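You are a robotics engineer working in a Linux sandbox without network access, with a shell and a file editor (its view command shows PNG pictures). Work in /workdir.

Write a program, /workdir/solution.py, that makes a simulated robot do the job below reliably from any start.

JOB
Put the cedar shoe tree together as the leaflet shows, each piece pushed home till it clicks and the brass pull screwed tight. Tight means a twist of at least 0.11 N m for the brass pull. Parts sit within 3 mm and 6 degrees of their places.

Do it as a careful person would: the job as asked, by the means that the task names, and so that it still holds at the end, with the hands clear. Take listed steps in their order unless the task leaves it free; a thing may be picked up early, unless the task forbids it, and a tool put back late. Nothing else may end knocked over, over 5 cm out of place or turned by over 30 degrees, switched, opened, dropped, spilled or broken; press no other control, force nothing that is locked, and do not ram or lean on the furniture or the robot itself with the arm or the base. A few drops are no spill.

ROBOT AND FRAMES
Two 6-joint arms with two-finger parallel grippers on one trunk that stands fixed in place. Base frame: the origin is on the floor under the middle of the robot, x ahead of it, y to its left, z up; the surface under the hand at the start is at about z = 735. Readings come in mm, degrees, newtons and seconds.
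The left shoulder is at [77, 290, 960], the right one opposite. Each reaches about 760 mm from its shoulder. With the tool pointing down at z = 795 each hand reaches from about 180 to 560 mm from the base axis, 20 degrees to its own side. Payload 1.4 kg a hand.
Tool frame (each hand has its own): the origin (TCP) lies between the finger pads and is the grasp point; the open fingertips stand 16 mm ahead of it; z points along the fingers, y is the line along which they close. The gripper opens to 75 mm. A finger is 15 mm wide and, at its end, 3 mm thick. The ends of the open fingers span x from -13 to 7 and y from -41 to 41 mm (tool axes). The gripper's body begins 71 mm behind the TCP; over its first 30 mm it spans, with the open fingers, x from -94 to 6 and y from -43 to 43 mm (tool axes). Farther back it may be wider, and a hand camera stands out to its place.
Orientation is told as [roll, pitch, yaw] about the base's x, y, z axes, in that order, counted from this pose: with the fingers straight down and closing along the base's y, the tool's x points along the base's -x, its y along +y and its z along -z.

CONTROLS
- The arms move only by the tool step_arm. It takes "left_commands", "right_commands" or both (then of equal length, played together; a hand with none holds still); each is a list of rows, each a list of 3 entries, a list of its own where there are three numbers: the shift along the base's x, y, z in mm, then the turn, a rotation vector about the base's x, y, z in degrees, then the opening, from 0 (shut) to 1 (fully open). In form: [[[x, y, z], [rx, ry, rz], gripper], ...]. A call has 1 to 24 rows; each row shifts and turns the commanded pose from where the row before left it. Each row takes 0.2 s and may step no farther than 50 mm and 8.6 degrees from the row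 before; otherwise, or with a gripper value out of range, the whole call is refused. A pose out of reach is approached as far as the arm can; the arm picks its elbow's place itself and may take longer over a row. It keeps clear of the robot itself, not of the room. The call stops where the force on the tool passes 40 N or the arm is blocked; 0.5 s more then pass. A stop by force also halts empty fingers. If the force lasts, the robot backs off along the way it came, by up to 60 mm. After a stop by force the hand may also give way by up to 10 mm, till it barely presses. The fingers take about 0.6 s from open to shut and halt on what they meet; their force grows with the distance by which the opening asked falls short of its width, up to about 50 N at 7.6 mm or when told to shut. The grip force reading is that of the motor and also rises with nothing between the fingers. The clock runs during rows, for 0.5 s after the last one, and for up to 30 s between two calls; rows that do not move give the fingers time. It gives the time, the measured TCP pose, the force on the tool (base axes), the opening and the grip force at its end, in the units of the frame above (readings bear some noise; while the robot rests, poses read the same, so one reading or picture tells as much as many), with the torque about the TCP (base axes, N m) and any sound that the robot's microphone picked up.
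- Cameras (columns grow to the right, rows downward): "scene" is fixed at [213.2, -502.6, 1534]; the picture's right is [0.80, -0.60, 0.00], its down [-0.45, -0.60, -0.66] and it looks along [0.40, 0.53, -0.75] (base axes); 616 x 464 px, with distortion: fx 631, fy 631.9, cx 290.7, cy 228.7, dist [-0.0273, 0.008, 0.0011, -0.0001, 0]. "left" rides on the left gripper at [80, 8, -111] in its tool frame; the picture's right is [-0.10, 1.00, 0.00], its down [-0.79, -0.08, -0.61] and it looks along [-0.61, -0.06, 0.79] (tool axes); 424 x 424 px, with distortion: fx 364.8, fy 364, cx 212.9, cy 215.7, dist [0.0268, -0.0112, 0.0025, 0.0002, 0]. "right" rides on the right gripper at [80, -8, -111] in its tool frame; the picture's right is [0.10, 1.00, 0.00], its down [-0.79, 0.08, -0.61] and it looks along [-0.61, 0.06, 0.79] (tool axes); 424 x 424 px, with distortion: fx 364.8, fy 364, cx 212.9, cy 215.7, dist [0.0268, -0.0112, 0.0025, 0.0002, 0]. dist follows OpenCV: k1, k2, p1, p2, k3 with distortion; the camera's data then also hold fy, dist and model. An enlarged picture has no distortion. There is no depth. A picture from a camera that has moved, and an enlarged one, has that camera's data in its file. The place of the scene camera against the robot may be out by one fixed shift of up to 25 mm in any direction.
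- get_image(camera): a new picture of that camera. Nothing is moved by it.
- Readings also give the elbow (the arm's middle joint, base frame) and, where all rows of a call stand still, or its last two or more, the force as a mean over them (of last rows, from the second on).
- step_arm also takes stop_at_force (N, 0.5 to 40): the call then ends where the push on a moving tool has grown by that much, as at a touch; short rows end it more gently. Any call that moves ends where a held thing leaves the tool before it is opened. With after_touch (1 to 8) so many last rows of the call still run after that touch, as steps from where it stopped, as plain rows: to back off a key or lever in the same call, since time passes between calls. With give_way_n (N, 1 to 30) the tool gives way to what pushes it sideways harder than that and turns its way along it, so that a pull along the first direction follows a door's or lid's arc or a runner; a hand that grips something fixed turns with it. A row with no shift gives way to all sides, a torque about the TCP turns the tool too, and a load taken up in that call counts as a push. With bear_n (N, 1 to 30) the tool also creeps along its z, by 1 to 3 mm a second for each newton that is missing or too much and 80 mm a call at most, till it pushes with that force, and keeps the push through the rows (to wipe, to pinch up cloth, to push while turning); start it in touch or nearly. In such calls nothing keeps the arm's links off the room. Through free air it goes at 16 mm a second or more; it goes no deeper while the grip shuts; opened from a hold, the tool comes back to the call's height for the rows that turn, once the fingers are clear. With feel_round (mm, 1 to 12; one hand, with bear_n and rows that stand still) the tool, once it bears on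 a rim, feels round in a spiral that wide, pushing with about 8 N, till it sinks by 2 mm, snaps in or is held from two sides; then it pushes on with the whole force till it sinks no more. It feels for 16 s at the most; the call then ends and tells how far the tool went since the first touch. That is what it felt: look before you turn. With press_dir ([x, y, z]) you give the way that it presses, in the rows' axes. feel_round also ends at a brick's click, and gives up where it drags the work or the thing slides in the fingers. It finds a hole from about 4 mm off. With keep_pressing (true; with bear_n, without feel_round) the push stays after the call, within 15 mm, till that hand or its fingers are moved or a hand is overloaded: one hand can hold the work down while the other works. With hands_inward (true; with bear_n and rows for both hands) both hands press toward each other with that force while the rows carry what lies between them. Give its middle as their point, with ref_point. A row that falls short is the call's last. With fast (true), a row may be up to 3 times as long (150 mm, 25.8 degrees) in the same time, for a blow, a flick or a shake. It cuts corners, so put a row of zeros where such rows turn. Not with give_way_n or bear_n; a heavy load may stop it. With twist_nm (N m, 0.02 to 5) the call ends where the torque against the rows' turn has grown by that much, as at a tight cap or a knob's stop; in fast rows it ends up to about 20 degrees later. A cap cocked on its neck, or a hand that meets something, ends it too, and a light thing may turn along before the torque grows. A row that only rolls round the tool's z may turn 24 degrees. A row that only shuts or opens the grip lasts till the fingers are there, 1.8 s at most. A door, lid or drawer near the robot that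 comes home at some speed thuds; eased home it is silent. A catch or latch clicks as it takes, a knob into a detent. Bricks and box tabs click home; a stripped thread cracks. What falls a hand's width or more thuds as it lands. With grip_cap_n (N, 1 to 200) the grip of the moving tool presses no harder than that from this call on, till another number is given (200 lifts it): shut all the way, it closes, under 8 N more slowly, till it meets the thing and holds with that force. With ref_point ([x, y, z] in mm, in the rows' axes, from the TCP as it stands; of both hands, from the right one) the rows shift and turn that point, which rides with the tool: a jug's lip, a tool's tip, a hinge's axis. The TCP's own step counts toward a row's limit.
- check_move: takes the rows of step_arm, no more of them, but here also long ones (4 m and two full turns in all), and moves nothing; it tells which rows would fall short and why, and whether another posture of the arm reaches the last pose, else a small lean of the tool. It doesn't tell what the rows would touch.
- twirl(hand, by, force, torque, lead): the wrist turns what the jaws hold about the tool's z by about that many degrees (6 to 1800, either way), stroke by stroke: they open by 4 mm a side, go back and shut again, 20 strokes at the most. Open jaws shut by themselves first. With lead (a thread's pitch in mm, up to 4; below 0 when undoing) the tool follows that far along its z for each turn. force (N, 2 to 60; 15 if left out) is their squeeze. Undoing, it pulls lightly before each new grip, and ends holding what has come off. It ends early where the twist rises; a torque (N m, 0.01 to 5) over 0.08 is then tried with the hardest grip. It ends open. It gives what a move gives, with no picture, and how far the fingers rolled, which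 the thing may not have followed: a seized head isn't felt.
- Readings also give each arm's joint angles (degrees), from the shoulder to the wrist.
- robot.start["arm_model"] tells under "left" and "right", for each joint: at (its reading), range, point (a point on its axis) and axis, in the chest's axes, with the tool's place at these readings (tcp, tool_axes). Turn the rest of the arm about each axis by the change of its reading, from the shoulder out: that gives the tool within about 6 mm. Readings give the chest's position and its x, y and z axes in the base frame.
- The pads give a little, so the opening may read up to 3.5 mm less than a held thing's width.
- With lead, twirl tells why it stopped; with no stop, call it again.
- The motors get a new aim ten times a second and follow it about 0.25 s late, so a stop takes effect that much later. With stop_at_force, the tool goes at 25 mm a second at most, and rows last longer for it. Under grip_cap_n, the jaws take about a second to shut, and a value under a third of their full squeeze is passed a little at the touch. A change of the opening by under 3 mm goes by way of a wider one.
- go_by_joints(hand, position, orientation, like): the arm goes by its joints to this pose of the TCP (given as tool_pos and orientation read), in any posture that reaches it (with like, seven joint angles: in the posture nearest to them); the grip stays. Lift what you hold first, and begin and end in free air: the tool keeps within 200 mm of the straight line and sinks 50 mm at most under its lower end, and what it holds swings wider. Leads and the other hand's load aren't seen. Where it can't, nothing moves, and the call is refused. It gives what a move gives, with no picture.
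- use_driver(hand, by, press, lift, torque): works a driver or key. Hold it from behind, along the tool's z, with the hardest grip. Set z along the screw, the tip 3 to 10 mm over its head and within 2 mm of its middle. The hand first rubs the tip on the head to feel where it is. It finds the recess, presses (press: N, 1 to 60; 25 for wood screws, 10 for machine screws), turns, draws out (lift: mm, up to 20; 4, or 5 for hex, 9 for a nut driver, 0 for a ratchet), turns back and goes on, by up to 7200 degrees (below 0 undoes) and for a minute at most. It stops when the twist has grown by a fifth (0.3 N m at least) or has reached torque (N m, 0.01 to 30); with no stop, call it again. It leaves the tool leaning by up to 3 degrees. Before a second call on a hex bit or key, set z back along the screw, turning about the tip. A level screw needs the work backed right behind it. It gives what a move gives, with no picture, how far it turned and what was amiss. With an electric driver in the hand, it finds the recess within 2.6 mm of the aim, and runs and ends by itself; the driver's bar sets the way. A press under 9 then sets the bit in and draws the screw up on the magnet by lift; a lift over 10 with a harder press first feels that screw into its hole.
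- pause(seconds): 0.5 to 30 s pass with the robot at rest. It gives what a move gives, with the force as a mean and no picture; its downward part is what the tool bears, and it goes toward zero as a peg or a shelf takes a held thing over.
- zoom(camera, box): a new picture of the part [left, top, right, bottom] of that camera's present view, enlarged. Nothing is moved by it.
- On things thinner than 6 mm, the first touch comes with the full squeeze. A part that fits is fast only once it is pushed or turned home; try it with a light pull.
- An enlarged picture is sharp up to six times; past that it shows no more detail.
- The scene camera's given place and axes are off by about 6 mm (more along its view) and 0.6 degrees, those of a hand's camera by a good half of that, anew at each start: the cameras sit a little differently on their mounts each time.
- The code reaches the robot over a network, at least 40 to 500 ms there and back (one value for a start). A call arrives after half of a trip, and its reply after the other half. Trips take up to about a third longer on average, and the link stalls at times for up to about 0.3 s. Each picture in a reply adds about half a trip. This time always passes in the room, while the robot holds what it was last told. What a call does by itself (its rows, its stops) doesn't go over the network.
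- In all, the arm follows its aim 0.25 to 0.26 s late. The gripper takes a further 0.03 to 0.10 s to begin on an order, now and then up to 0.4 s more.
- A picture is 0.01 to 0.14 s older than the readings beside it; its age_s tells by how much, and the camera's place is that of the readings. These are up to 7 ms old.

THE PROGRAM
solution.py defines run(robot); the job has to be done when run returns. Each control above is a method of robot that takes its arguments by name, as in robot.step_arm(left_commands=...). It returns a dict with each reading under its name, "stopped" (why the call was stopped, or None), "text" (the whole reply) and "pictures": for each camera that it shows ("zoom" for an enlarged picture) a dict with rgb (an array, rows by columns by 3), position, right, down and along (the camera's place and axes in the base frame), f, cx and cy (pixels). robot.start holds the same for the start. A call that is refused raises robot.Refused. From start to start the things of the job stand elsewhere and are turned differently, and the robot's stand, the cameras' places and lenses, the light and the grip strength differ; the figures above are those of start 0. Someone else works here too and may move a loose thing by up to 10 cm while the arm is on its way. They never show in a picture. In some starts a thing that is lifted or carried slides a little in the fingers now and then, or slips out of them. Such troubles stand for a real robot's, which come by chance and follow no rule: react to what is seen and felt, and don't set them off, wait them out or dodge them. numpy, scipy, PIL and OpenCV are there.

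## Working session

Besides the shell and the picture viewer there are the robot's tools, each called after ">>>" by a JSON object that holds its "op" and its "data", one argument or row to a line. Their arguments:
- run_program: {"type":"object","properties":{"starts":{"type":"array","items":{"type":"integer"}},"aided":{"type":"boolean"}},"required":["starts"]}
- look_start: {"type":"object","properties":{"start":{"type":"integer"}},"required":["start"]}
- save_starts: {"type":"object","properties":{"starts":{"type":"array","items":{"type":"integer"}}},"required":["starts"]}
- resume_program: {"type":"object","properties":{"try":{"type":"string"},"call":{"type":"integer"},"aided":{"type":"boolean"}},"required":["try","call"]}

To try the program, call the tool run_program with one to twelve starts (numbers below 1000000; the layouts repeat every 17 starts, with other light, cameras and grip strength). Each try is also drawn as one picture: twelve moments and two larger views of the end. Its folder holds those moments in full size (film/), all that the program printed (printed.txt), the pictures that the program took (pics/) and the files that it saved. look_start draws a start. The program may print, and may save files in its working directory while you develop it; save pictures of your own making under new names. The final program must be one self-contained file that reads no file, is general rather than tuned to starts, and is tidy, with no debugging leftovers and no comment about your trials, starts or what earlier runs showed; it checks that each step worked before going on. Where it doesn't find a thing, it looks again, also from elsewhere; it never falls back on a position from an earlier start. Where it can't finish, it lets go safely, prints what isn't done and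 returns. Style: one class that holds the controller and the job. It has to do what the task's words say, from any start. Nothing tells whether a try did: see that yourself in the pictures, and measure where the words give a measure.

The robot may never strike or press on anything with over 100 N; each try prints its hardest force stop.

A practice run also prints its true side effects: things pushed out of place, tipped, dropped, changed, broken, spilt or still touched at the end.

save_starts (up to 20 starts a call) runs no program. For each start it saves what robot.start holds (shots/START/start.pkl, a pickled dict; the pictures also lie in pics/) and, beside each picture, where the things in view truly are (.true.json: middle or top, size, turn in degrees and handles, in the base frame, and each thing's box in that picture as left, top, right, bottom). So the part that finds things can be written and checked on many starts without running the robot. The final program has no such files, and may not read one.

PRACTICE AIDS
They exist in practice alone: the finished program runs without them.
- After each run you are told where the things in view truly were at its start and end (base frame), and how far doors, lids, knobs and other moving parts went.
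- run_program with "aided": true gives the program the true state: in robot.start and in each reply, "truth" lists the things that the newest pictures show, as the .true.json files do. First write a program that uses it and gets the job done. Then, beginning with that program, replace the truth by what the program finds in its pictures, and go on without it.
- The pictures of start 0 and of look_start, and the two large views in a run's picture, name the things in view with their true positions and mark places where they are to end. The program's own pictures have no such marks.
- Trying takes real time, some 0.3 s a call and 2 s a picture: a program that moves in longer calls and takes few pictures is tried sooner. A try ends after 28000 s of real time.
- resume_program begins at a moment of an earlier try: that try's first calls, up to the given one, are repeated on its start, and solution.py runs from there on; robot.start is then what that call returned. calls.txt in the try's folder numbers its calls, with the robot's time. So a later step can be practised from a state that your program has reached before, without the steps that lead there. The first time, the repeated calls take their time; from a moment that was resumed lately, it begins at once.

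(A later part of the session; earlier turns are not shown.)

```bash
cd /workdir; cat scratch/t15.py; python3 scratch/t15.py 026_start30 79 126 | cut -c1-220
```

```text
import pickle,sys,numpy as np
np.set_printoptions(suppress=True,precision=1,linewidth=220)
log=pickle.load(open(f'runs/{sys.argv[1]}/log.pkl','rb'))
a,b=int(sys.argv[2]),int(sys.argv[3])
cmd={}
for n,(name,kw,out) in enumerate(log,1):
    if name!='step_arm': continue
    for h in ('left','right'):
        rows=kw.get(h+'_commands')
        if rows: cmd[h]=cmd.get(h,0)+np.sum([r[0] for r in rows],0)
    if a<=n<=b:
        print(n,out['t'],{k:(len(v),np.sum([r[0] for r in v],0)) if k.endswith('commands') else v for k,v in kw.items()})
        print('    L',out['left_tool_pos'],out['left_orientation'],out['left_force'],'sum',cmd.get('left'),'\n    R',out['right_tool_pos'],out['right_orientation'],out['right_force'],'sum',cmd.get('right'))
        if out['stopped']: print('   ',out['text'][:1500])
79 125.0 {'left_commands': (17, array([ 230.6, -249.9, -106.4]))}
    L [514.8, 47.2, 830.6] [3.5, -19.5, -75.4] [-1.7, 1.5, -0.2] sum [ 232.  -385.2 -131. ] 
    R [286.3, -295.4, 939.8] [-0.5, -1.9, -2.9] [-1.2, 0.0, -0.5] sum [ 51.2 197.4 -21.2]
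81 128.4 {'left_commands': (10, array([ 15.7, -41.8, -42.3]))}
    L [531.2, 3.9, 787.4] [3.2, -19.3, -76.2] [0.3, 0.3, -0.2] sum [ 247.7 -427.  -173.3] 
    R [286.3, -295.4, 939.8] [-0.5, -1.9, -2.9] [-0.6, 1.0, 0.1] sum [ 51.2 197.4 -21.2]
83 130.2 {'left_commands': (3, array([ 1.2, -3. , -2.4]))}
    L [534.0, 1.2, 787.5] [3.7, -19.8, -76.4] [0.3, 0.2, 0.5] sum [ 248.9 -430.  -175.7] 
    R [286.3, -295.5, 939.9] [-0.5, -1.9, -2.9] [0.6, -0.2, 0.0] sum [ 51.2 197.4 -21.2]
84 132.0 {'left_commands': (6, array([  7. , -10.1, -32.7]))}
    L [542.7, -10.6, 758.3] [3.9, -20.2, -76.5] [3.0, -2.1, 0.3] sum [ 255.9 -440.1 -208.4] 
    R [286.4, -295.5, 939.9] [-0.5, -1.9, -2.9] [-0.3, 0.2, -0.7] sum [ 51.2 197.4 -21.2]
85 133.2 {'left_commands': (3, array([ 0.3, -0.3,  1.9]))}
    L [542.0, -10.1, 757.4] [3.6, -19.9, -76.4] [4.5, -2.7, 0.2] sum [ 256.2 -440.4 -206.5] 
    R [286.4, -295.5, 939.9] [-0.5, -1.9, -2.9] [0.4, 0.1, -0.7] sum [ 51.2 197.4 -21.2]
86 134.4 {'left_commands': (3, array([ 1.8, -1.3,  2. ]))}
    L [543.8, -11.8, 759.8] [4.5, -20.9, -76.4] [-6.0, 4.4, 0.5] sum [ 258.  -441.7 -204.5] 
    R [286.4, -295.5, 939.9] [-0.5, -1.9, -2.9] [0.0, 0.1, -0.2] sum [ 51.2 197.4 -21.2]
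87 135.6 {'left_commands': (2, array([0., 0., 0.]))}
    L [544.0, -11.8, 760.2] [4.5, -20.5, -76.4] [-1.0, -0.1, -0.1] sum [ 258.  -441.7 -204.5] 
    R [286.4, -295.5, 939.9] [-0.5, -1.9, -2.9] [-0.8, 0.4, -0.6] sum [ 51.2 197.4 -21.2]
88 137.8 {'left_commands': (8, array([-11.7,  20.6,  58.7]))}
    L [524.2, 11.9, 803.4] [3.2, -19.1, -75.7] [-4.0, 2.1, -1.0] sum [ 246.3 -421.1 -145.8] 
    R [286.5, -295.5, 940.0] [-0.5, -1.9, -2.9] [0.3, -0.9, -0.8] sum [ 51.2 197.4 -21.2]
89 139.1 {'left_commands': (4, array([ 6.1, -9.2, 14.7]))}
    L [535.4, 0.7, 828.6] [6.0, -22.0, -77.2] [-0.6, -0.3, 0.0] sum [ 252.4 -430.3 -131.1] 
    R [286.5, -295.5, 940.0] [-0.5, -1.9, -2.9] [-0.5, -0.3, -0.4] sum [ 51.2 197.4 -21.2]
90 140.9 {'left_commands': (6, array([-10. ,  33.8,  26.8]))}
    L [524.5, 34.0, 853.3] [6.3, -22.4, -77.2] [2.5, -0.8, 0.1] sum [ 242.4 -396.5 -104.3] 
    R [286.5, -295.5, 940.0] [-0.5, -2.0, -2.9] [-0.4, 0.1, -0.7] sum [ 51.2 197.4 -21.2]
91 145.9 {'left_commands': (22, array([-243. ,  255.8,   88.2]))}
    L [284.5, 288.4, 945.9] [-1.3, -2.0, 2.3] [1.1, 0.9, 0.0] sum [  -0.6 -140.7  -16.1] 
    R [286.5, -295.6, 940.1] [-0.5, -2.0, -2.9] [0.6, 0.4, -0.7] sum [ 51.2 197.4 -21.2]
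92 150.0 {'left_commands': (17, array([ 236.1, -244.3, -114.7]))}
    L [519.3, 46.3, 832.2] [3.5, -20.7, -76.0] [-1.0, 1.9, 0.1] sum [ 235.5 -385.  -130.8] 
    R [286.7, -295.7, 940.2] [-0.5, -2.0, -2.9] [-0.4, 0.6, -0.8] sum [ 51.2 197.4 -21.2]
94 152.8 {'left_commands': (9, array([ 13.9, -37.6, -44.1]))}
    L [533.8, 6.3, 790.8] [3.1, -20.2, -76.3] [-1.0, 0.3, 1.3] sum [ 249.4 -422.6 -174.9] 
    R [286.7, -295.7, 940.2] [-0.5, -2.0, -3.0] [-0.3, -0.5, -0.1] sum [ 51.2 197.4 -21.2]
96 154.7 {'left_commands': (3, array([-0.8, -0.8, -3.4]))}
    L [531.6, 6.8, 780.6] [2.7, -19.4, -76.2] [1.0, 0.1, -0.4] sum [ 248.6 -423.4 -178.3] 
    R [286.7, -295.7, 940.3] [-0.5, -2.0, -3.0] [0.4, 0.6, -0.8] sum [ 51.2 197.4 -21.2]
97 156.3 {'left_commands': (5, array([  8. , -12.3, -26.9]))}
    L [539.7, -2.7, 755.0] [2.3, -19.1, -76.2] [2.5, -1.5, -0.1] sum [ 256.6 -435.7 -205.2] 
    R [286.7, -295.7, 940.3] [-0.5, -2.0, -3.0] [0.0, 0.1, -0.4] sum [ 51.2 197.4 -21.2]
98 157.5 {'left_commands': (3, array([ 6.8, -6.6, 15.2]))}
    L [549.0, -11.0, 773.2] [5.3, -21.5, -76.9] [0.2, -0.3, 1.0] sum [ 263.4 -442.3 -190. ] 
    R [286.7, -295.7, 940.3] [-0.5, -2.0, -3.0] [0.6, -0.3, -0.2] sum [ 51.2 197.4 -21.2]
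99 158.7 {'left_commands': (2, array([0., 0., 0.]))}
    L [550.1, -11.4, 774.3] [5.2, -21.5, -76.9] [2.7, -1.1, 0.8] sum [ 263.4 -442.3 -190. ] 
    R [286.7, -295.7, 940.3] [-0.5, -2.0, -3.0] [0.3, -0.4, -0.4] sum [ 51.2 197.4 -21.2]
100 160.7 {'left_commands': (7, array([-5.2, 18.9, 73.1]))}
    L [536.2, 7.5, 828.6] [6.1, -22.1, -76.9] [-4.0, 2.6, -1.7] sum [ 258.2 -423.4 -116.9] 
    R [286.8, -295.7, 940.3] [-0.5, -2.0, -3.0] [0.3, -0.2, -0.7] sum [ 51.2 197.4 -21.2]
101 161.9 {'left_commands': (3, array([-0.8,  0.1, -3.5]))}
    L [541.4, 4.9, 845.4] [6.7, -22.9, -77.7] [1.2, -2.6, 1.0] sum [ 257.4 -423.3 -120.4] 
    R [286.8, -295.7, 940.3] [-0.5, -2.0, -3.0] [0.0, -1.0, 0.2] sum [ 51.2 197.4 -21.2]
102 163.2 {'left_commands': (24, array([-252.5,  276.2,  106.9]))}
    L [548.2, 0.3, 898.3] [8.6, -24.6, -78.5] [-2.7, 0.6, 0.4] sum [   4.9 -147.1  -13.5] 
    R [286.8, -295.7, 940.3] [-0.5, -2.0, -3.0] [-0.2, 0.4, -0.5] sum [ 51.2 197.4 -21.2]
103 164.5 {'left_commands': (4, array([-7. ,  7.5,  1. ]))}
    L [538.0, 9.3, 890.0] [6.8, -23.7, -76.2] [-5.8, 3.1, -1.5] sum [  -2.1 -139.6  -12.5] 
    R [286.8, -295.7, 940.3] [-0.5, -2.0, -3.0] [-0.1, -0.3, -0.9] sum [ 51.2 197.4 -21.2]
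104 169.2 {'left_commands': (20, array([-262.7,  281.6,   43. ]))}
    L [280.3, 292.3, 935.5] [-3.0, -2.1, 2.8] [1.1, -0.6, -0.6] sum [-264.8  142.    30.5] 
    R [286.8, -295.7, 940.4] [-0.5, -2.0, -3.0] [0.7, -0.1, -0.2] sum [ 51.2 197.4 -21.2]
105 173.3 {'left_commands': (17, array([ 237.1, -249.2,  -98.1]))}
    L [514.4, 43.5, 839.5] [3.4, -18.9, -76.4] [-1.4, -0.4, 0.5] sum [ -27.7 -107.2  -67.6] 
    R [286.8, -295.8, 940.4] [-0.5, -2.0, -3.0] [0.5, 0.1, 0.0] sum [ 51.2 197.4 -21.2]
107 176.1 {'left_commands': (9, array([ 22.4, -38.3, -41.3]))}
    L [538.9, 3.0, 803.9] [4.0, -20.1, -77.3] [-1.9, 1.5, 0.6] sum [  -5.3 -145.5 -108.9] 
    R [286.8, -295.8, 940.4] [-0.5, -2.0, -3.0] [-1.0, 0.1, -0.3] sum [ 51.2 197.4 -21.2]
109 177.9 {'left_commands': (4, array([ 3.5, -4.8,  6.6]))}
    L [539.7, 1.2, 801.9] [4.5, -20.2, -77.4] [1.3, -0.1, 0.4] sum [  -1.8 -150.3 -102.3] 
    R [286.8, -295.8, 940.4] [-0.5, -2.0, -3.0] [-0.8, -0.4, -0.2] sum [ 51.2 197.4 -21.2]
110 179.5 {'left_commands': (7, array([  8.1, -12.3, -34.2]))}
    L [547.5, -9.4, 777.0] [4.8, -20.5, -77.7] [1.3, -0.4, 0.0] sum [   6.3 -162.6 -136.5] 
    R [286.8, -295.8, 940.4] [-0.5, -2.0, -3.0] [-0.5, -0.2, 0.2] sum [ 51.2 197.4 -21.2]
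111 181.1 {'left_commands': (5, array([ -7.4,   3. , -23.3]))}
    L [537.7, -4.9, 756.9] [3.5, -19.1, -77.0] [-6.4, 4.1, 0.9] sum [  -1.1 -159.6 -159.8] 
    R [286.8, -295.8, 940.4] [-0.5, -2.0, -3.0] [-0.3, -0.8, 0.2] sum [ 51.2 197.4 -21.2]
112 182.3 {'left_commands': (3, array([5.5, 0. , 1.2]))}
    L [540.4, -5.5, 745.8] [3.0, -18.7, -76.7] [1.2, -2.0, 1.3] sum [   4.4 -159.6 -158.6] 
    R [286.8, -295.8, 940.4] [-0.5, -2.0, -3.0] [0.7, -0.1, 1.4] sum [ 51.2 197.4 -21.2]
113 183.5 {'left_commands': (2, array([0., 0., 0.]))}
    L [547.6, -9.4, 757.6] [4.4, -20.3, -77.3] [-3.0, 2.0, 1.1] sum [   4.4 -159.6 -158.6] 
    R [286.8, -295.8, 940.4] [-0.5, -2.0, -3.0] [-0.6, 0.0, -0.4] sum [ 51.2 197.4 -21.2]
114 185.7 {'left_commands': (8, array([-9.5, 17.5, 61.4]))}
    L [530.4, 10.5, 809.1] [4.6, -20.2, -77.4] [-6.5, 3.3, -0.9] sum [  -5.1 -142.1  -97.2] 
    R [286.8, -295.8, 940.5] [-0.5, -2.0, -3.0] [-0.9, 0.9, -1.2] sum [ 51.2 197.4 -21.2]
115 186.8 {'left_commands': (3, array([ 3.6, -1.1, -0.1]))}
    L [537.4, 6.6, 814.3] [4.9, -20.8, -77.5] [-0.4, 0.5, -0.4] sum [  -1.5 -143.2  -97.3] 
    R [286.8, -295.8, 940.5] [-0.5, -2.0, -3.0] [0.5, 0.3, -0.2] sum [ 51.2 197.4 -21.2]
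116 188.6 {'left_commands': (6, array([-9.2, 31.4, 28.3]))}
    L [526.8, 39.8, 836.0] [5.2, -21.3, -77.8] [1.8, -1.6, -0.9] sum [ -10.7 -111.8  -69. ] 
    R [286.8, -295.8, 940.5] [-0.5, -2.0, -3.0] [-1.2, 0.6, 0.8] sum [ 51.2 197.4 -21.2]
117 194.1 {'left_commands': (24, array([-252.2,  254.4,   86.8]))}
    L [278.1, 294.0, 927.3] [-4.2, -2.8, 3.4] [1.2, 0.1, -0.2] sum [-262.9  142.6   17.8] 
    R [286.8, -295.8, 940.5] [-0.5, -2.0, -3.0] [0.0, 0.0, -0.6] sum [ 51.2 197.4 -21.2]
118 198.8 {'left_commands': (20, array([ 238.5, -254.3,  -90.6]))}
    L [516.0, 41.4, 838.0] [3.6, -18.9, -76.9] [-1.7, 1.3, 0.2] sum [ -24.4 -111.7  -72.8] 
    R [286.9, -295.8, 940.5] [-0.5, -2.0, -3.0] [-0.6, 0.1, -0.4] sum [ 51.2 197.4 -21.2]
120 201.6 {'left_commands': (9, array([ 19.6, -33.2, -34.8]))}
    L [534.2, 5.7, 807.8] [3.8, -19.4, -77.5] [-1.5, 1.0, 0.7] sum [  -4.8 -144.9 -107.6] 
    R [286.9, -295.8, 940.5] [-0.5, -2.0, -3.0] [0.4, 0.1, 0.2] sum [ 51.2 197.4 -21.2]
122 203.8 {'left_commands': (4, array([ 2.6, -4.8, -1.4]))}
    L [537.0, 2.7, 798.2] [5.5, -18.9, -78.6] [-1.0, 0.5, 0.5] sum [  -2.2 -149.7 -109. ] 
    R [286.8, -295.8, 940.5] [-0.5, -2.0, -3.0] [1.0, 1.0, -0.8] sum [ 51.2 197.4 -21.2]
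123 205.6 {'left_commands': (6, array([  9.2, -11.4, -36.2]))}
    L [547.9, -8.4, 771.0] [5.6, -19.4, -78.3] [0.7, -0.7, 0.3] sum [   7.  -161.1 -145.2] 
    R [286.9, -295.9, 940.5] [-0.5, -2.0, -3.0] [-0.1, -0.6, -0.6] sum [ 51.2 197.4 -21.2]
124 206.4 {'left_commands': (4, array([ 2.4, -0.5,  4.5]))}
    L [547.2, -8.3, 767.9] [5.5, -19.3, -78.2] [-2.4, 1.8, 1.2] sum [   9.4 -161.6 -140.7] 
    R [286.8, -295.8, 940.5] [-0.5, -2.0, -3.0] [-0.7, 1.1, -0.1] sum [ 51.2 197.4 -21.2]
125 207.8 {'left_commands': (4, array([-4.9,  5.7, -5.1]))}
    L [540.1, -2.1, 760.8] [5.2, -18.4, -78.3] [-7.2, 3.9, 0.4] sum [   4.5 -155.9 -145.8] 
    R [286.8, -295.8, 940.5] [-0.5, -2.0, -3.0] [0.9, -0.1, -0.8] sum [ 51.2 197.4 -21.2]
126 209.2 {'left_commands': (1, array([0., 0., 0.])), 'grip_cap_n': 45}
    L [542.5, -3.0, 763.1] [5.4, -18.7, -78.4] [-0.6, 0.4, -0.5] sum [   4.5 -155.9 -145.8] 
    R [286.8, -295.9, 940.5] [-0.5, -2.0, -3.0] [-0.1, 0.1, 0.8] sum [ 51.2 197.4 -21.2]
```

```bash
cd /workdir && wc -l src/*.py && cat src/00_head.py && cat src/02_helpers.py
```

```text
  102 src/00_head.py
  242 src/02_helpers.py
  377 src/03_core.py
  144 src/04_move.py
  235 src/05_job.py
  338 src/06_steps.py
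   97 src/dev.py
    8 src/x1.py
   13 src/x10.py
   19 src/x11.py
   27 src/x12.py
   32 src/x13.py
   24 src/x2.py
   18 src/x3.py
   20 src/x4.py
   18 src/x5.py
   34 src/x6.py
   21 src/x7.py
   58 src/x8.py
   17 src/x9.py
   22 src/xf.py
   33 src/xlib.py
 1899 total
"""Puts the cedar shoe tree together: side wing, two tubes, heel block, brass pull.

The arms are soft and their readings are some degrees off, so every part is located by fitting
its outline in the hand cameras' pictures. One Kalman filter holds the parts' poses, the arms'
joint offsets and the cameras' mounts. Lengths are in mm, angles in degrees, forces in N.
"""
from functools import partial
from itertools import product
from types import SimpleNamespace as Record

import cv2
import numpy as np
from scipy.ndimage import gaussian_filter1d, map_coordinates
from scipy.spatial import ConvexHull
from scipy.spatial.transform import Rotation

TABLE = 735.0
FULL_GAP = 75.0
DOWN = np.diag([-1.0, 1.0, -1.0, 1.0])
JOINTS = [0, 1, 3, 4, 5, 6]
STIFFNESS = np.array([80.0, 80.0, 80.0, 10.0, 10.0, 10.0])  # N m per radian
FRICTION = np.array([0.18, 0.35, 0.25, 0.2, 0.15, 0.2])  # lag of a moving joint
LEEWAY = np.array([[6, 6, 22, 8, 8, 9], [6, 6, 10, 8, 8, 9]]).T  # kept from the joints' limits

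# A finger's sections in the tool frame: z, front x, back x, inner y, outer y.
FINGER = np.array([[16, 3.5, -3.3, 0, 2.5], [15.3, 6.4, -5.3, 0, 2.7], [0, 6.5, -18.7, 0, 4],
                   [-12, 6.3, -29.6, 0.9, 7.7], [-20, 6.9, -34.8, 0.9, 10.5],
                   [-35, 6.8, -49.7, 1.7, 16.9], [-60, 7, -92, 1.5, 27]])
# The gripper's body and its camera: half the width, and the corners' x and z.
HAND = [(45, [(-64, -45), (-94, -62), (-94, -100), (-45, -160), (8, -160), (8, -45)]),
        (20, [(8, -100), (97, -98), (100, -120), (8, -160)])]
SHELF = (185.0, 915.0)  # front and top of the robot's own shelf
# How far beyond its outline a solid of each kind is taken to hide edges.
MARGINS = {"wood": 1.2, "brass": 1.2, "dark": 0.7, "hole": 2.5}

# Spots on the table to look at, and where a hand hovers to see what it is about to grip.
LOOKOUTS = [("right", (490, -180)), ("left", (460, 80)), ("right", (480, -400)),
            ("right", (590, -50)), ("right", (650, -290)), ("left", (570, 150)),
            ("right", (370, -80)), ("left", (360, 60)), ("right", (350, -300)),
            ("left", (450, 260))]
HOVER = (25, 0, -95)
NEAR = 480  # up to here the arms are steady enough to join parts
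FARTHEST = 700.0  # beyond this there is only the leaflet, with its drawings of the parts
# The rim of the table's far left corner, which is left alone: other things are kept there.
FENCE = [[355 + max(step, 0), 200 - min(step, 0), TABLE] for step in range(-250, 250, 10)]

# Where the parts belong in the toe's frame, and how deep a tube sits in a block.
WING_SEAT = (0, -0.8, 0)
TUBE_SEATS = [(-35.5, 1, 14), (-35.5, 1, 36)]
HEEL_SEAT = (-68.5, -2.2, 0)
PULL_SEAT = (-90.5, -2.2, 50)
SOCKET = 20.0
# Aims tried one after another at a hole: across the camera's view, and along it.
SEARCH = [(0, 0), (0, 1.8), (0, -1.8), (1.8, 0), (-1.8, 0), (0, 3.6), (0, -3.6), (1.8, 2),
          (-1.8, 2), (1.8, -2), (-1.8, -2)]
TIGHT = 0.24  # N m as read: the 0.11 asked for, plus the joints' friction and noise

# How a part is gripped: fingertips' place in its frame, the hand's yaws and leans (the first is
# best), its largest roll, turns of the part that leave its shape alone, how far back the fingers
# clear it, their gap round it, its width, the squeeze.
TOE_GRIP = Record(tip=(37, 11.5, 6), yaws=(180, 174, 186), leans=(22, 16, 10), roll=24, turns=[0],
                  clearance=55, gap=75, width=51, force=40)
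PAIR_GRIP = Record(tip=(5, -5, 6), yaws=[180], leans=(20, 14, 26), roll=4, turns=[0],
                   clearance=60, gap=75, width=68, force=40)
WING_GRIP = Record(tip=(36, -28.5, 5), yaws=(180, 174, 168, 162, 186, 192), leans=(20, 15, 10),
                   roll=20, turns=[0], clearance=55, gap=35, width=24, force=35)
TUBE_GRIP = Record(tip=(-8, 0, -8), yaws=(0, 6, -6), leans=(20, 16), roll=24, turns=(0, 180),
                   clearance=40, gap=30, width=8, force=45)
HEEL_GRIP = Record(tip=(-20, 0, 12), yaws=(0, 6, -6, 12, -12), leans=(16, 12, 8), roll=20,
                   turns=[0], clearance=60, gap=72, width=52, force=40)
FETCH_GRIP = Record(tip=(2, 0, 9), yaws=[0], leans=(30, 35), roll=0, turns=(20, 0, 40, 60, 80, -20),
                    clearance=45, gap=46, width=24, force=35)
SCREW_GRIP = Record(tip=(0, 0, 8), yaws=[0], leans=[0], roll=0, turns=(-30, -60, 0, -90),
                    clearance=45, gap=46, width=24, force=35)
# For a pull that lies on its side: two grips that can stand it up, and one that can only move it.
RIGHTING_GRIPS = [Record(tip=(4.7, 0, 13.5), yaws=[yaw], leans=[lean], roll=0, turns=[0],
                         clearance=45, gap=46, width=24, force=35)
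                  for yaw, lean in ((180, -32), (0, 42))]
SHIFTING_GRIPS = [Record(tip=(8.5, 0, 17), yaws=[yaw], leans=leans, roll=0, turns=[0],
                         clearance=45, gap=46, width=24, force=35)
                  for yaw, leans in ((180, (-64, -49)), (0, (84, 99)))]
# The parted fingertips, just above the toe's front, before they hold it down.
STEADY_GRIP = Record(tip=(90, 0, 31), yaws=(180, 170, 190), leans=(38, 34), roll=0, turns=[0],
                     clearance=50, gap=26)

# What a piece of work needs round a part: free areas (x from, x to, y from, y to) and hand poses
# within reach (arm, fingertips, yaw, lean).
WING_WORK = Record(areas=[(-25, 120, -74, 44)],
                   poses=[("right", (36, -52, 13), 180, 20), ("right", (42, -66, 5), 180, 20),
                          ("right", (5, -5, 6), 180, 20), ("right", (37, 11.5, 6), 180, 22),
                          ("right", (65, -5, 87), 180, 20)])
REAR_WORK = Record(areas=[(-10, 120, -46, 42), (-195, 0, -20, 20), (-175, -60, -44, 40)],
                   poses=[("right", (90, 0, 23), 180, 38), ("right", (168, 0, 90), 180, 38),
                          ("right", (5, -5, 6), 180, 20), ("left", (-25, 1, 72), 0, 20),
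                          ("left", (-135, 1, 75), 0, 20), ("left", (-43, 1, 6), 0, 20),
                          ("left", (-135, -2, 8), 0, 16), ("left", (-90, -2, 58), -20, 0),
                          ("left", (-90, -2, 90), 30, 0), ("left", (-90, -2, 58), 60, 0)])
# The part of the tube rest that lies under one tube.
BED = [[x, y, 4] for x in range(-44, 45, 11) for y in (-17, 0, 17)]

# Corners of the wooden parts. Toe and wing share a frame: x runs from the rear face to the tip.
# The heel's x points out of its drilled face. All stand on z = 0.

Trouble = RuntimeError


def among(thing, things):
    return any(thing is other for other in things)


def frame(shift=(0, 0, 0), turn=(0, 0, 0)):
    """A pose from a position and a rotation vector."""
    pose = np.eye(4)
    pose[:3, :3] = cv2.Rodrigues(np.radians(np.asarray(turn, float)))[0]
    pose[:3, 3] = shift
    return pose


def inverse(pose):
    return np.linalg.inv(pose)


def rotvec(matrix):
    return Rotation.from_matrix(matrix[:3, :3]).as_rotvec(degrees=True)


def twist(start, end):
    """Shift and turn from one pose to another, in the first one's axes."""
    step = inverse(start) @ end
    return np.r_[step[:3, 3], rotvec(step)]


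def stride(start, end):
    """Shift and turn from one pose to another, in the base's axes."""
    return np.r_[end[:3, 3] - start[:3, 3], rotvec(end[:3, :3] @ start[:3, :3].T)]


def nudged(pose, step):
    return pose @ frame(step[:3], step[3:])


def shifted(pose, shift):
    return frame(shift) @ pose


def between(start, end, share):
    step = stride(start, end) * share
    pose = frame(turn=step[3:]) @ start
    pose[:3, 3] = start[:3, 3] + step[:3]
    return pose


def apply(pose, points):
    return np.asarray(points, float) @ pose[:3, :3].T + pose[:3, 3]


def heading(pose):
    return np.degrees(np.arctan2(pose[1, 0], pose[0, 0]))


def on_table(x, y, yaw):
    return frame((x, y, TABLE), (0, 0, yaw))


def paced(start, goals, speed):
    """Poses a row apart on straight lines through the goals, slower at both ends."""
    poses = [start]
    for goal in goals:
        first, step = poses[-1], stride(poses[-1], goal)
        length = max(np.linalg.norm(step[:3]), 6 * np.linalg.norm(step[3:]))
        if length > 0.01:
            shares = np.linspace(0, 1, 2 + int(length / speed))[1:]
            poses += [between(first, goal, share) for share in shares]
    if len(poses) == 1:
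        return poses
    while np.linalg.norm(stride(*poses[-2:])) > 10:
        poses.insert(-1, between(*poses[-2:], 0.55))
    if np.linalg.norm(stride(*poses[:2])) > 20:
        poses.insert(1, between(*poses[:2], 0.35))
    return poses[1:]


def room(site, areas, points):
    """How far these areas round a site stay from the points."""
    x, y, _ = apply(inverse(site), points).T
    return min(np.maximum(np.maximum(x0 - x, x - x1), np.maximum(y0 - y, y - y1)).min()
               for x0, x1, y0, y1 in areas)


def hand_pose(tip, yaw, lean=0.0, roll=0.0):
    """The tool with its fingertips at tip, its body toward yaw, leaning to its camera's side."""
    return (frame(tip, (0, 0, yaw)) @ frame(turn=(roll, 0, 0)) @ frame(turn=(0, -lean, 0))
            @ DOWN @ frame((0, 0, -16)))


def piece(points, material, axis=(0, 0, 1)):
    """A convex solid with its corners, its bounding planes and, if it is round, its axis."""
    hull = ConvexHull(points)
    planes = np.unique(hull.equations.round(4), axis=0)
    return Record(points=np.asarray(points, float)[hull.vertices], planes=planes,
                  material=material, axis=np.array(axis, float))


def carved(corners):
    return piece([[float(v) for v in c.split(",")] for c in corners.split()], "wood")


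def turned(profile, pose=np.eye(4), material="brass"):
    """A round piece from (z, radius) pairs."""
    angles = np.radians(np.arange(0, 360, 15))
    rings = [np.c_[r * np.cos(angles), r * np.sin(angles), z + 0 * angles] for z, r in profile]
    return piece(apply(pose, np.vstack(rings)), material, pose[:3, 2])


def placed(part, pose):
    return piece(apply(pose, part.points), part.material, pose[:3, :3] @ part.axis)


def gripper_pieces(gap):
    """Both fingertips first, then the rest of the fingers and the body."""
    levels = [np.array([[x, y + gap / 2, z] for x in (front, back) for y in (inner, outer)])
              for z, front, back, inner, outer in FINGER]
    spans = [levels[:3]] + [levels[i:i + 2] for i in range(2, len(levels) - 1)]
    fingers = [piece(np.vstack(span) * [1, side, 1], "dark") for span in spans for side in (1, -1)]
    body = [[x, y, z] for x in (-94, 8) for y in (-80, 80) for z in (-100, -58)]
    return fingers + [piece(body, "dark")]


def forward(arm, q):
    """Tool pose and Jacobian (per degree) at these joint angles."""
    pose, axes, points = np.eye(4), [], []
    for axis, point, angle in zip(arm.axes, arm.points, q - arm.zero):
        axes.append(pose[:3, :3] @ axis)
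        points.append(apply(pose, point))
        joint = frame(turn=axis * angle)
        joint[:3, 3] = point - joint[:3, :3] @ point
        pose = pose @ joint
    pose = pose @ arm.zero_pose
    axes = np.array(axes)
    return pose, np.vstack([np.radians(np.cross(axes, pose[:3, 3] - points)).T, axes.T])


def joints_for(arm, goal, q, margin=0.0):
    """Joint angles near q that give this tool pose, and by how much they miss it."""
    weight = np.array([1, 1, 1, 4, 4, 4.0])
    for _ in range(40):
        pose, jacobian = forward(arm, q)
        miss = stride(pose, goal) * weight
        if np.abs(miss).max() < 0.01:
            break
        jacobian = jacobian * weight[:, None]
        step = np.linalg.solve(jacobian.T @ jacobian + 0.03 * np.eye(6), jacobian.T @ miss)
        step *= min(1.0, 20 / np.abs(step).max())
        q = np.clip(q + step, *(arm.limits + margin * np.array([1, -1])).T)
    return q, np.linalg.norm(miss)


def camera_pose(picture):
    axes = np.transpose([picture["right"], picture["down"], picture["along"]])
    return frame(picture["position"], rotvec(axes))


def project(view, points):
    return points[:, :2] / np.maximum(points[:, 2:], 1.0) * view.focal + view.centre


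def sample(image, pixels):
    return map_coordinates(image, [pixels[..., 1], pixels[..., 0]], order=1, mode="nearest")


def colour_maps(view, rgb, table):
    """Per material: a signal that falls across its edge, where it is, and where it is not."""
    red, green, blue = (rgb * table[1] / table).transpose(2, 0, 1)
    r, g, b = ((cv2.GaussianBlur(rgb, (0, 0), 0.8) + 6) / table).transpose(2, 0, 1)
    ruddy, yellow = np.log(r / g), np.log(g / b)
    view.signal = {"wood": red - green, "brass": green - 0.4 * red - 0.9 * blue,
                   "dark": -0.5 * red, "hole": -0.5 * red}
    view.patch = {"wood": (ruddy > 0.22) & (yellow < 0.55), "brass": yellow > 0.48}
    view.inside = {"wood": view.patch["wood"], "brass": view.patch["brass"] | (b < 0.55),
                   "dark": (r < 0.55) & (ruddy < 0.2), "hole": r < 0.35}
    view.outside = {"wood": (ruddy < 0.12) & (yellow < 0.25), "dark": r > 0.55,
                    "brass": (yellow < 0.42) | (ruddy > 0.3), "hole": (ruddy > 0.22) & (r > 0.2)}
    view.murky = (g < 0.36) & (ruddy < 0.15) & (yellow < 0.25)


def outline(view, part, pose, spacing):
    """Points along a convex piece's outline (camera frame), with outward picture normals."""
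    corners = apply(pose, part.points)
    corners = corners[corners[:, 2] > 12]
    if len(corners) < 4:
        return np.zeros((0, 3)), np.zeros((0, 2))
    pixels = project(view, corners)
    ring = cv2.convexHull(pixels.astype(np.float32), returnPoints=False)[:, 0]
    after = np.roll(ring, -1)
    sides = pixels[after] - pixels[ring]
    lengths = np.linalg.norm(sides, axis=1) + 1e-9
    ends = np.r_[0, np.cumsum(lengths)]
    along = np.arange(spacing / 2, ends[-1], spacing)
    side = np.searchsorted(ends, along) - 1
    share = ((along - ends[side]) / lengths[side])[:, None]
    first, second = corners[ring[side]], corners[after[side]]
    near, far = (1 - share) / first[:, 2:], share / second[:, 2:]
    normals = sides[side][:, ::-1] * [1, -1] / lengths[side, None]
    return (first * near + second * far) / (near + far), normals


def covered(points, material, solids):
    """Which outline points lie behind a solid, or before brass, a hole or their own material."""
    hidden = np.zeros(len(points), bool)
    for kind, planes in solids:
        slope = points @ planes[:, :3].T
        cut = -planes[:, 3] / np.where(np.abs(slope) < 1e-9, 1e-9, slope)
        enter = np.where(slope < 0, cut, 0).max(1)
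        leave = np.where(slope > 0, cut, np.inf).min(1)
        hidden |= (enter < leave) & ((enter < 1) | (kind in (material, "brass", "hole")))
    return hidden


def solid(part, pose, margin):
    planes = part.planes @ inverse(pose)
    planes[:, 3] -= margin
    return part.material, planes


def glancing_rim(part, rays, outward):
    """Width of the rim in which polished brass mirrors its background and so seems to end."""
    slant = 1 - (rays @ part.axis) ** 2 / (rays ** 2).sum(1) + 1e-6
    sideways = np.clip(1 - (outward @ part.axis) ** 2 / slant, 0, 1)
    return 0.11 * (part.material == "brass") * sideways / np.maximum(slant, 0.15)


def find_edges(view, pixels, normals, material, reach):
    """Distance along each normal to the material's edge, and whether there is one."""
    steps = np.arange(-reach - 3, reach + 3.01, 0.5)
    track = pixels[:, None] + normals[:, None] * steps[None, :, None]
    fall = -gaussian_filter1d(sample(view.signal[material], track), 1.6, axis=1, order=1)
    column, row = np.clip(track.round().astype(int), 0, view.size - 1).transpose(2, 0, 1)
    inside, outside = view.inside[material][row, column], view.outside[material][row, column]
    fitting = (inside[:, :-12] | inside[:, 2:-10]) & (outside[:, 12:] | outside[:, 10:-2])
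    score = fall[:, 6:-6] * fitting * np.exp(-0.5 * (steps[6:-6] / reach) ** 2)
    best, index = score.argmax(1) + 6, np.arange(len(pixels))
    before, peak, after = fall[index, best - 1], fall[index, best], fall[index, best + 1]
    fine = np.clip(0.5 * (before - after) / np.minimum(before - 2 * peak + after, -1e-9), -1, 1)
    return steps[best] + 0.5 * fine, score.max(1) > 0.5
```

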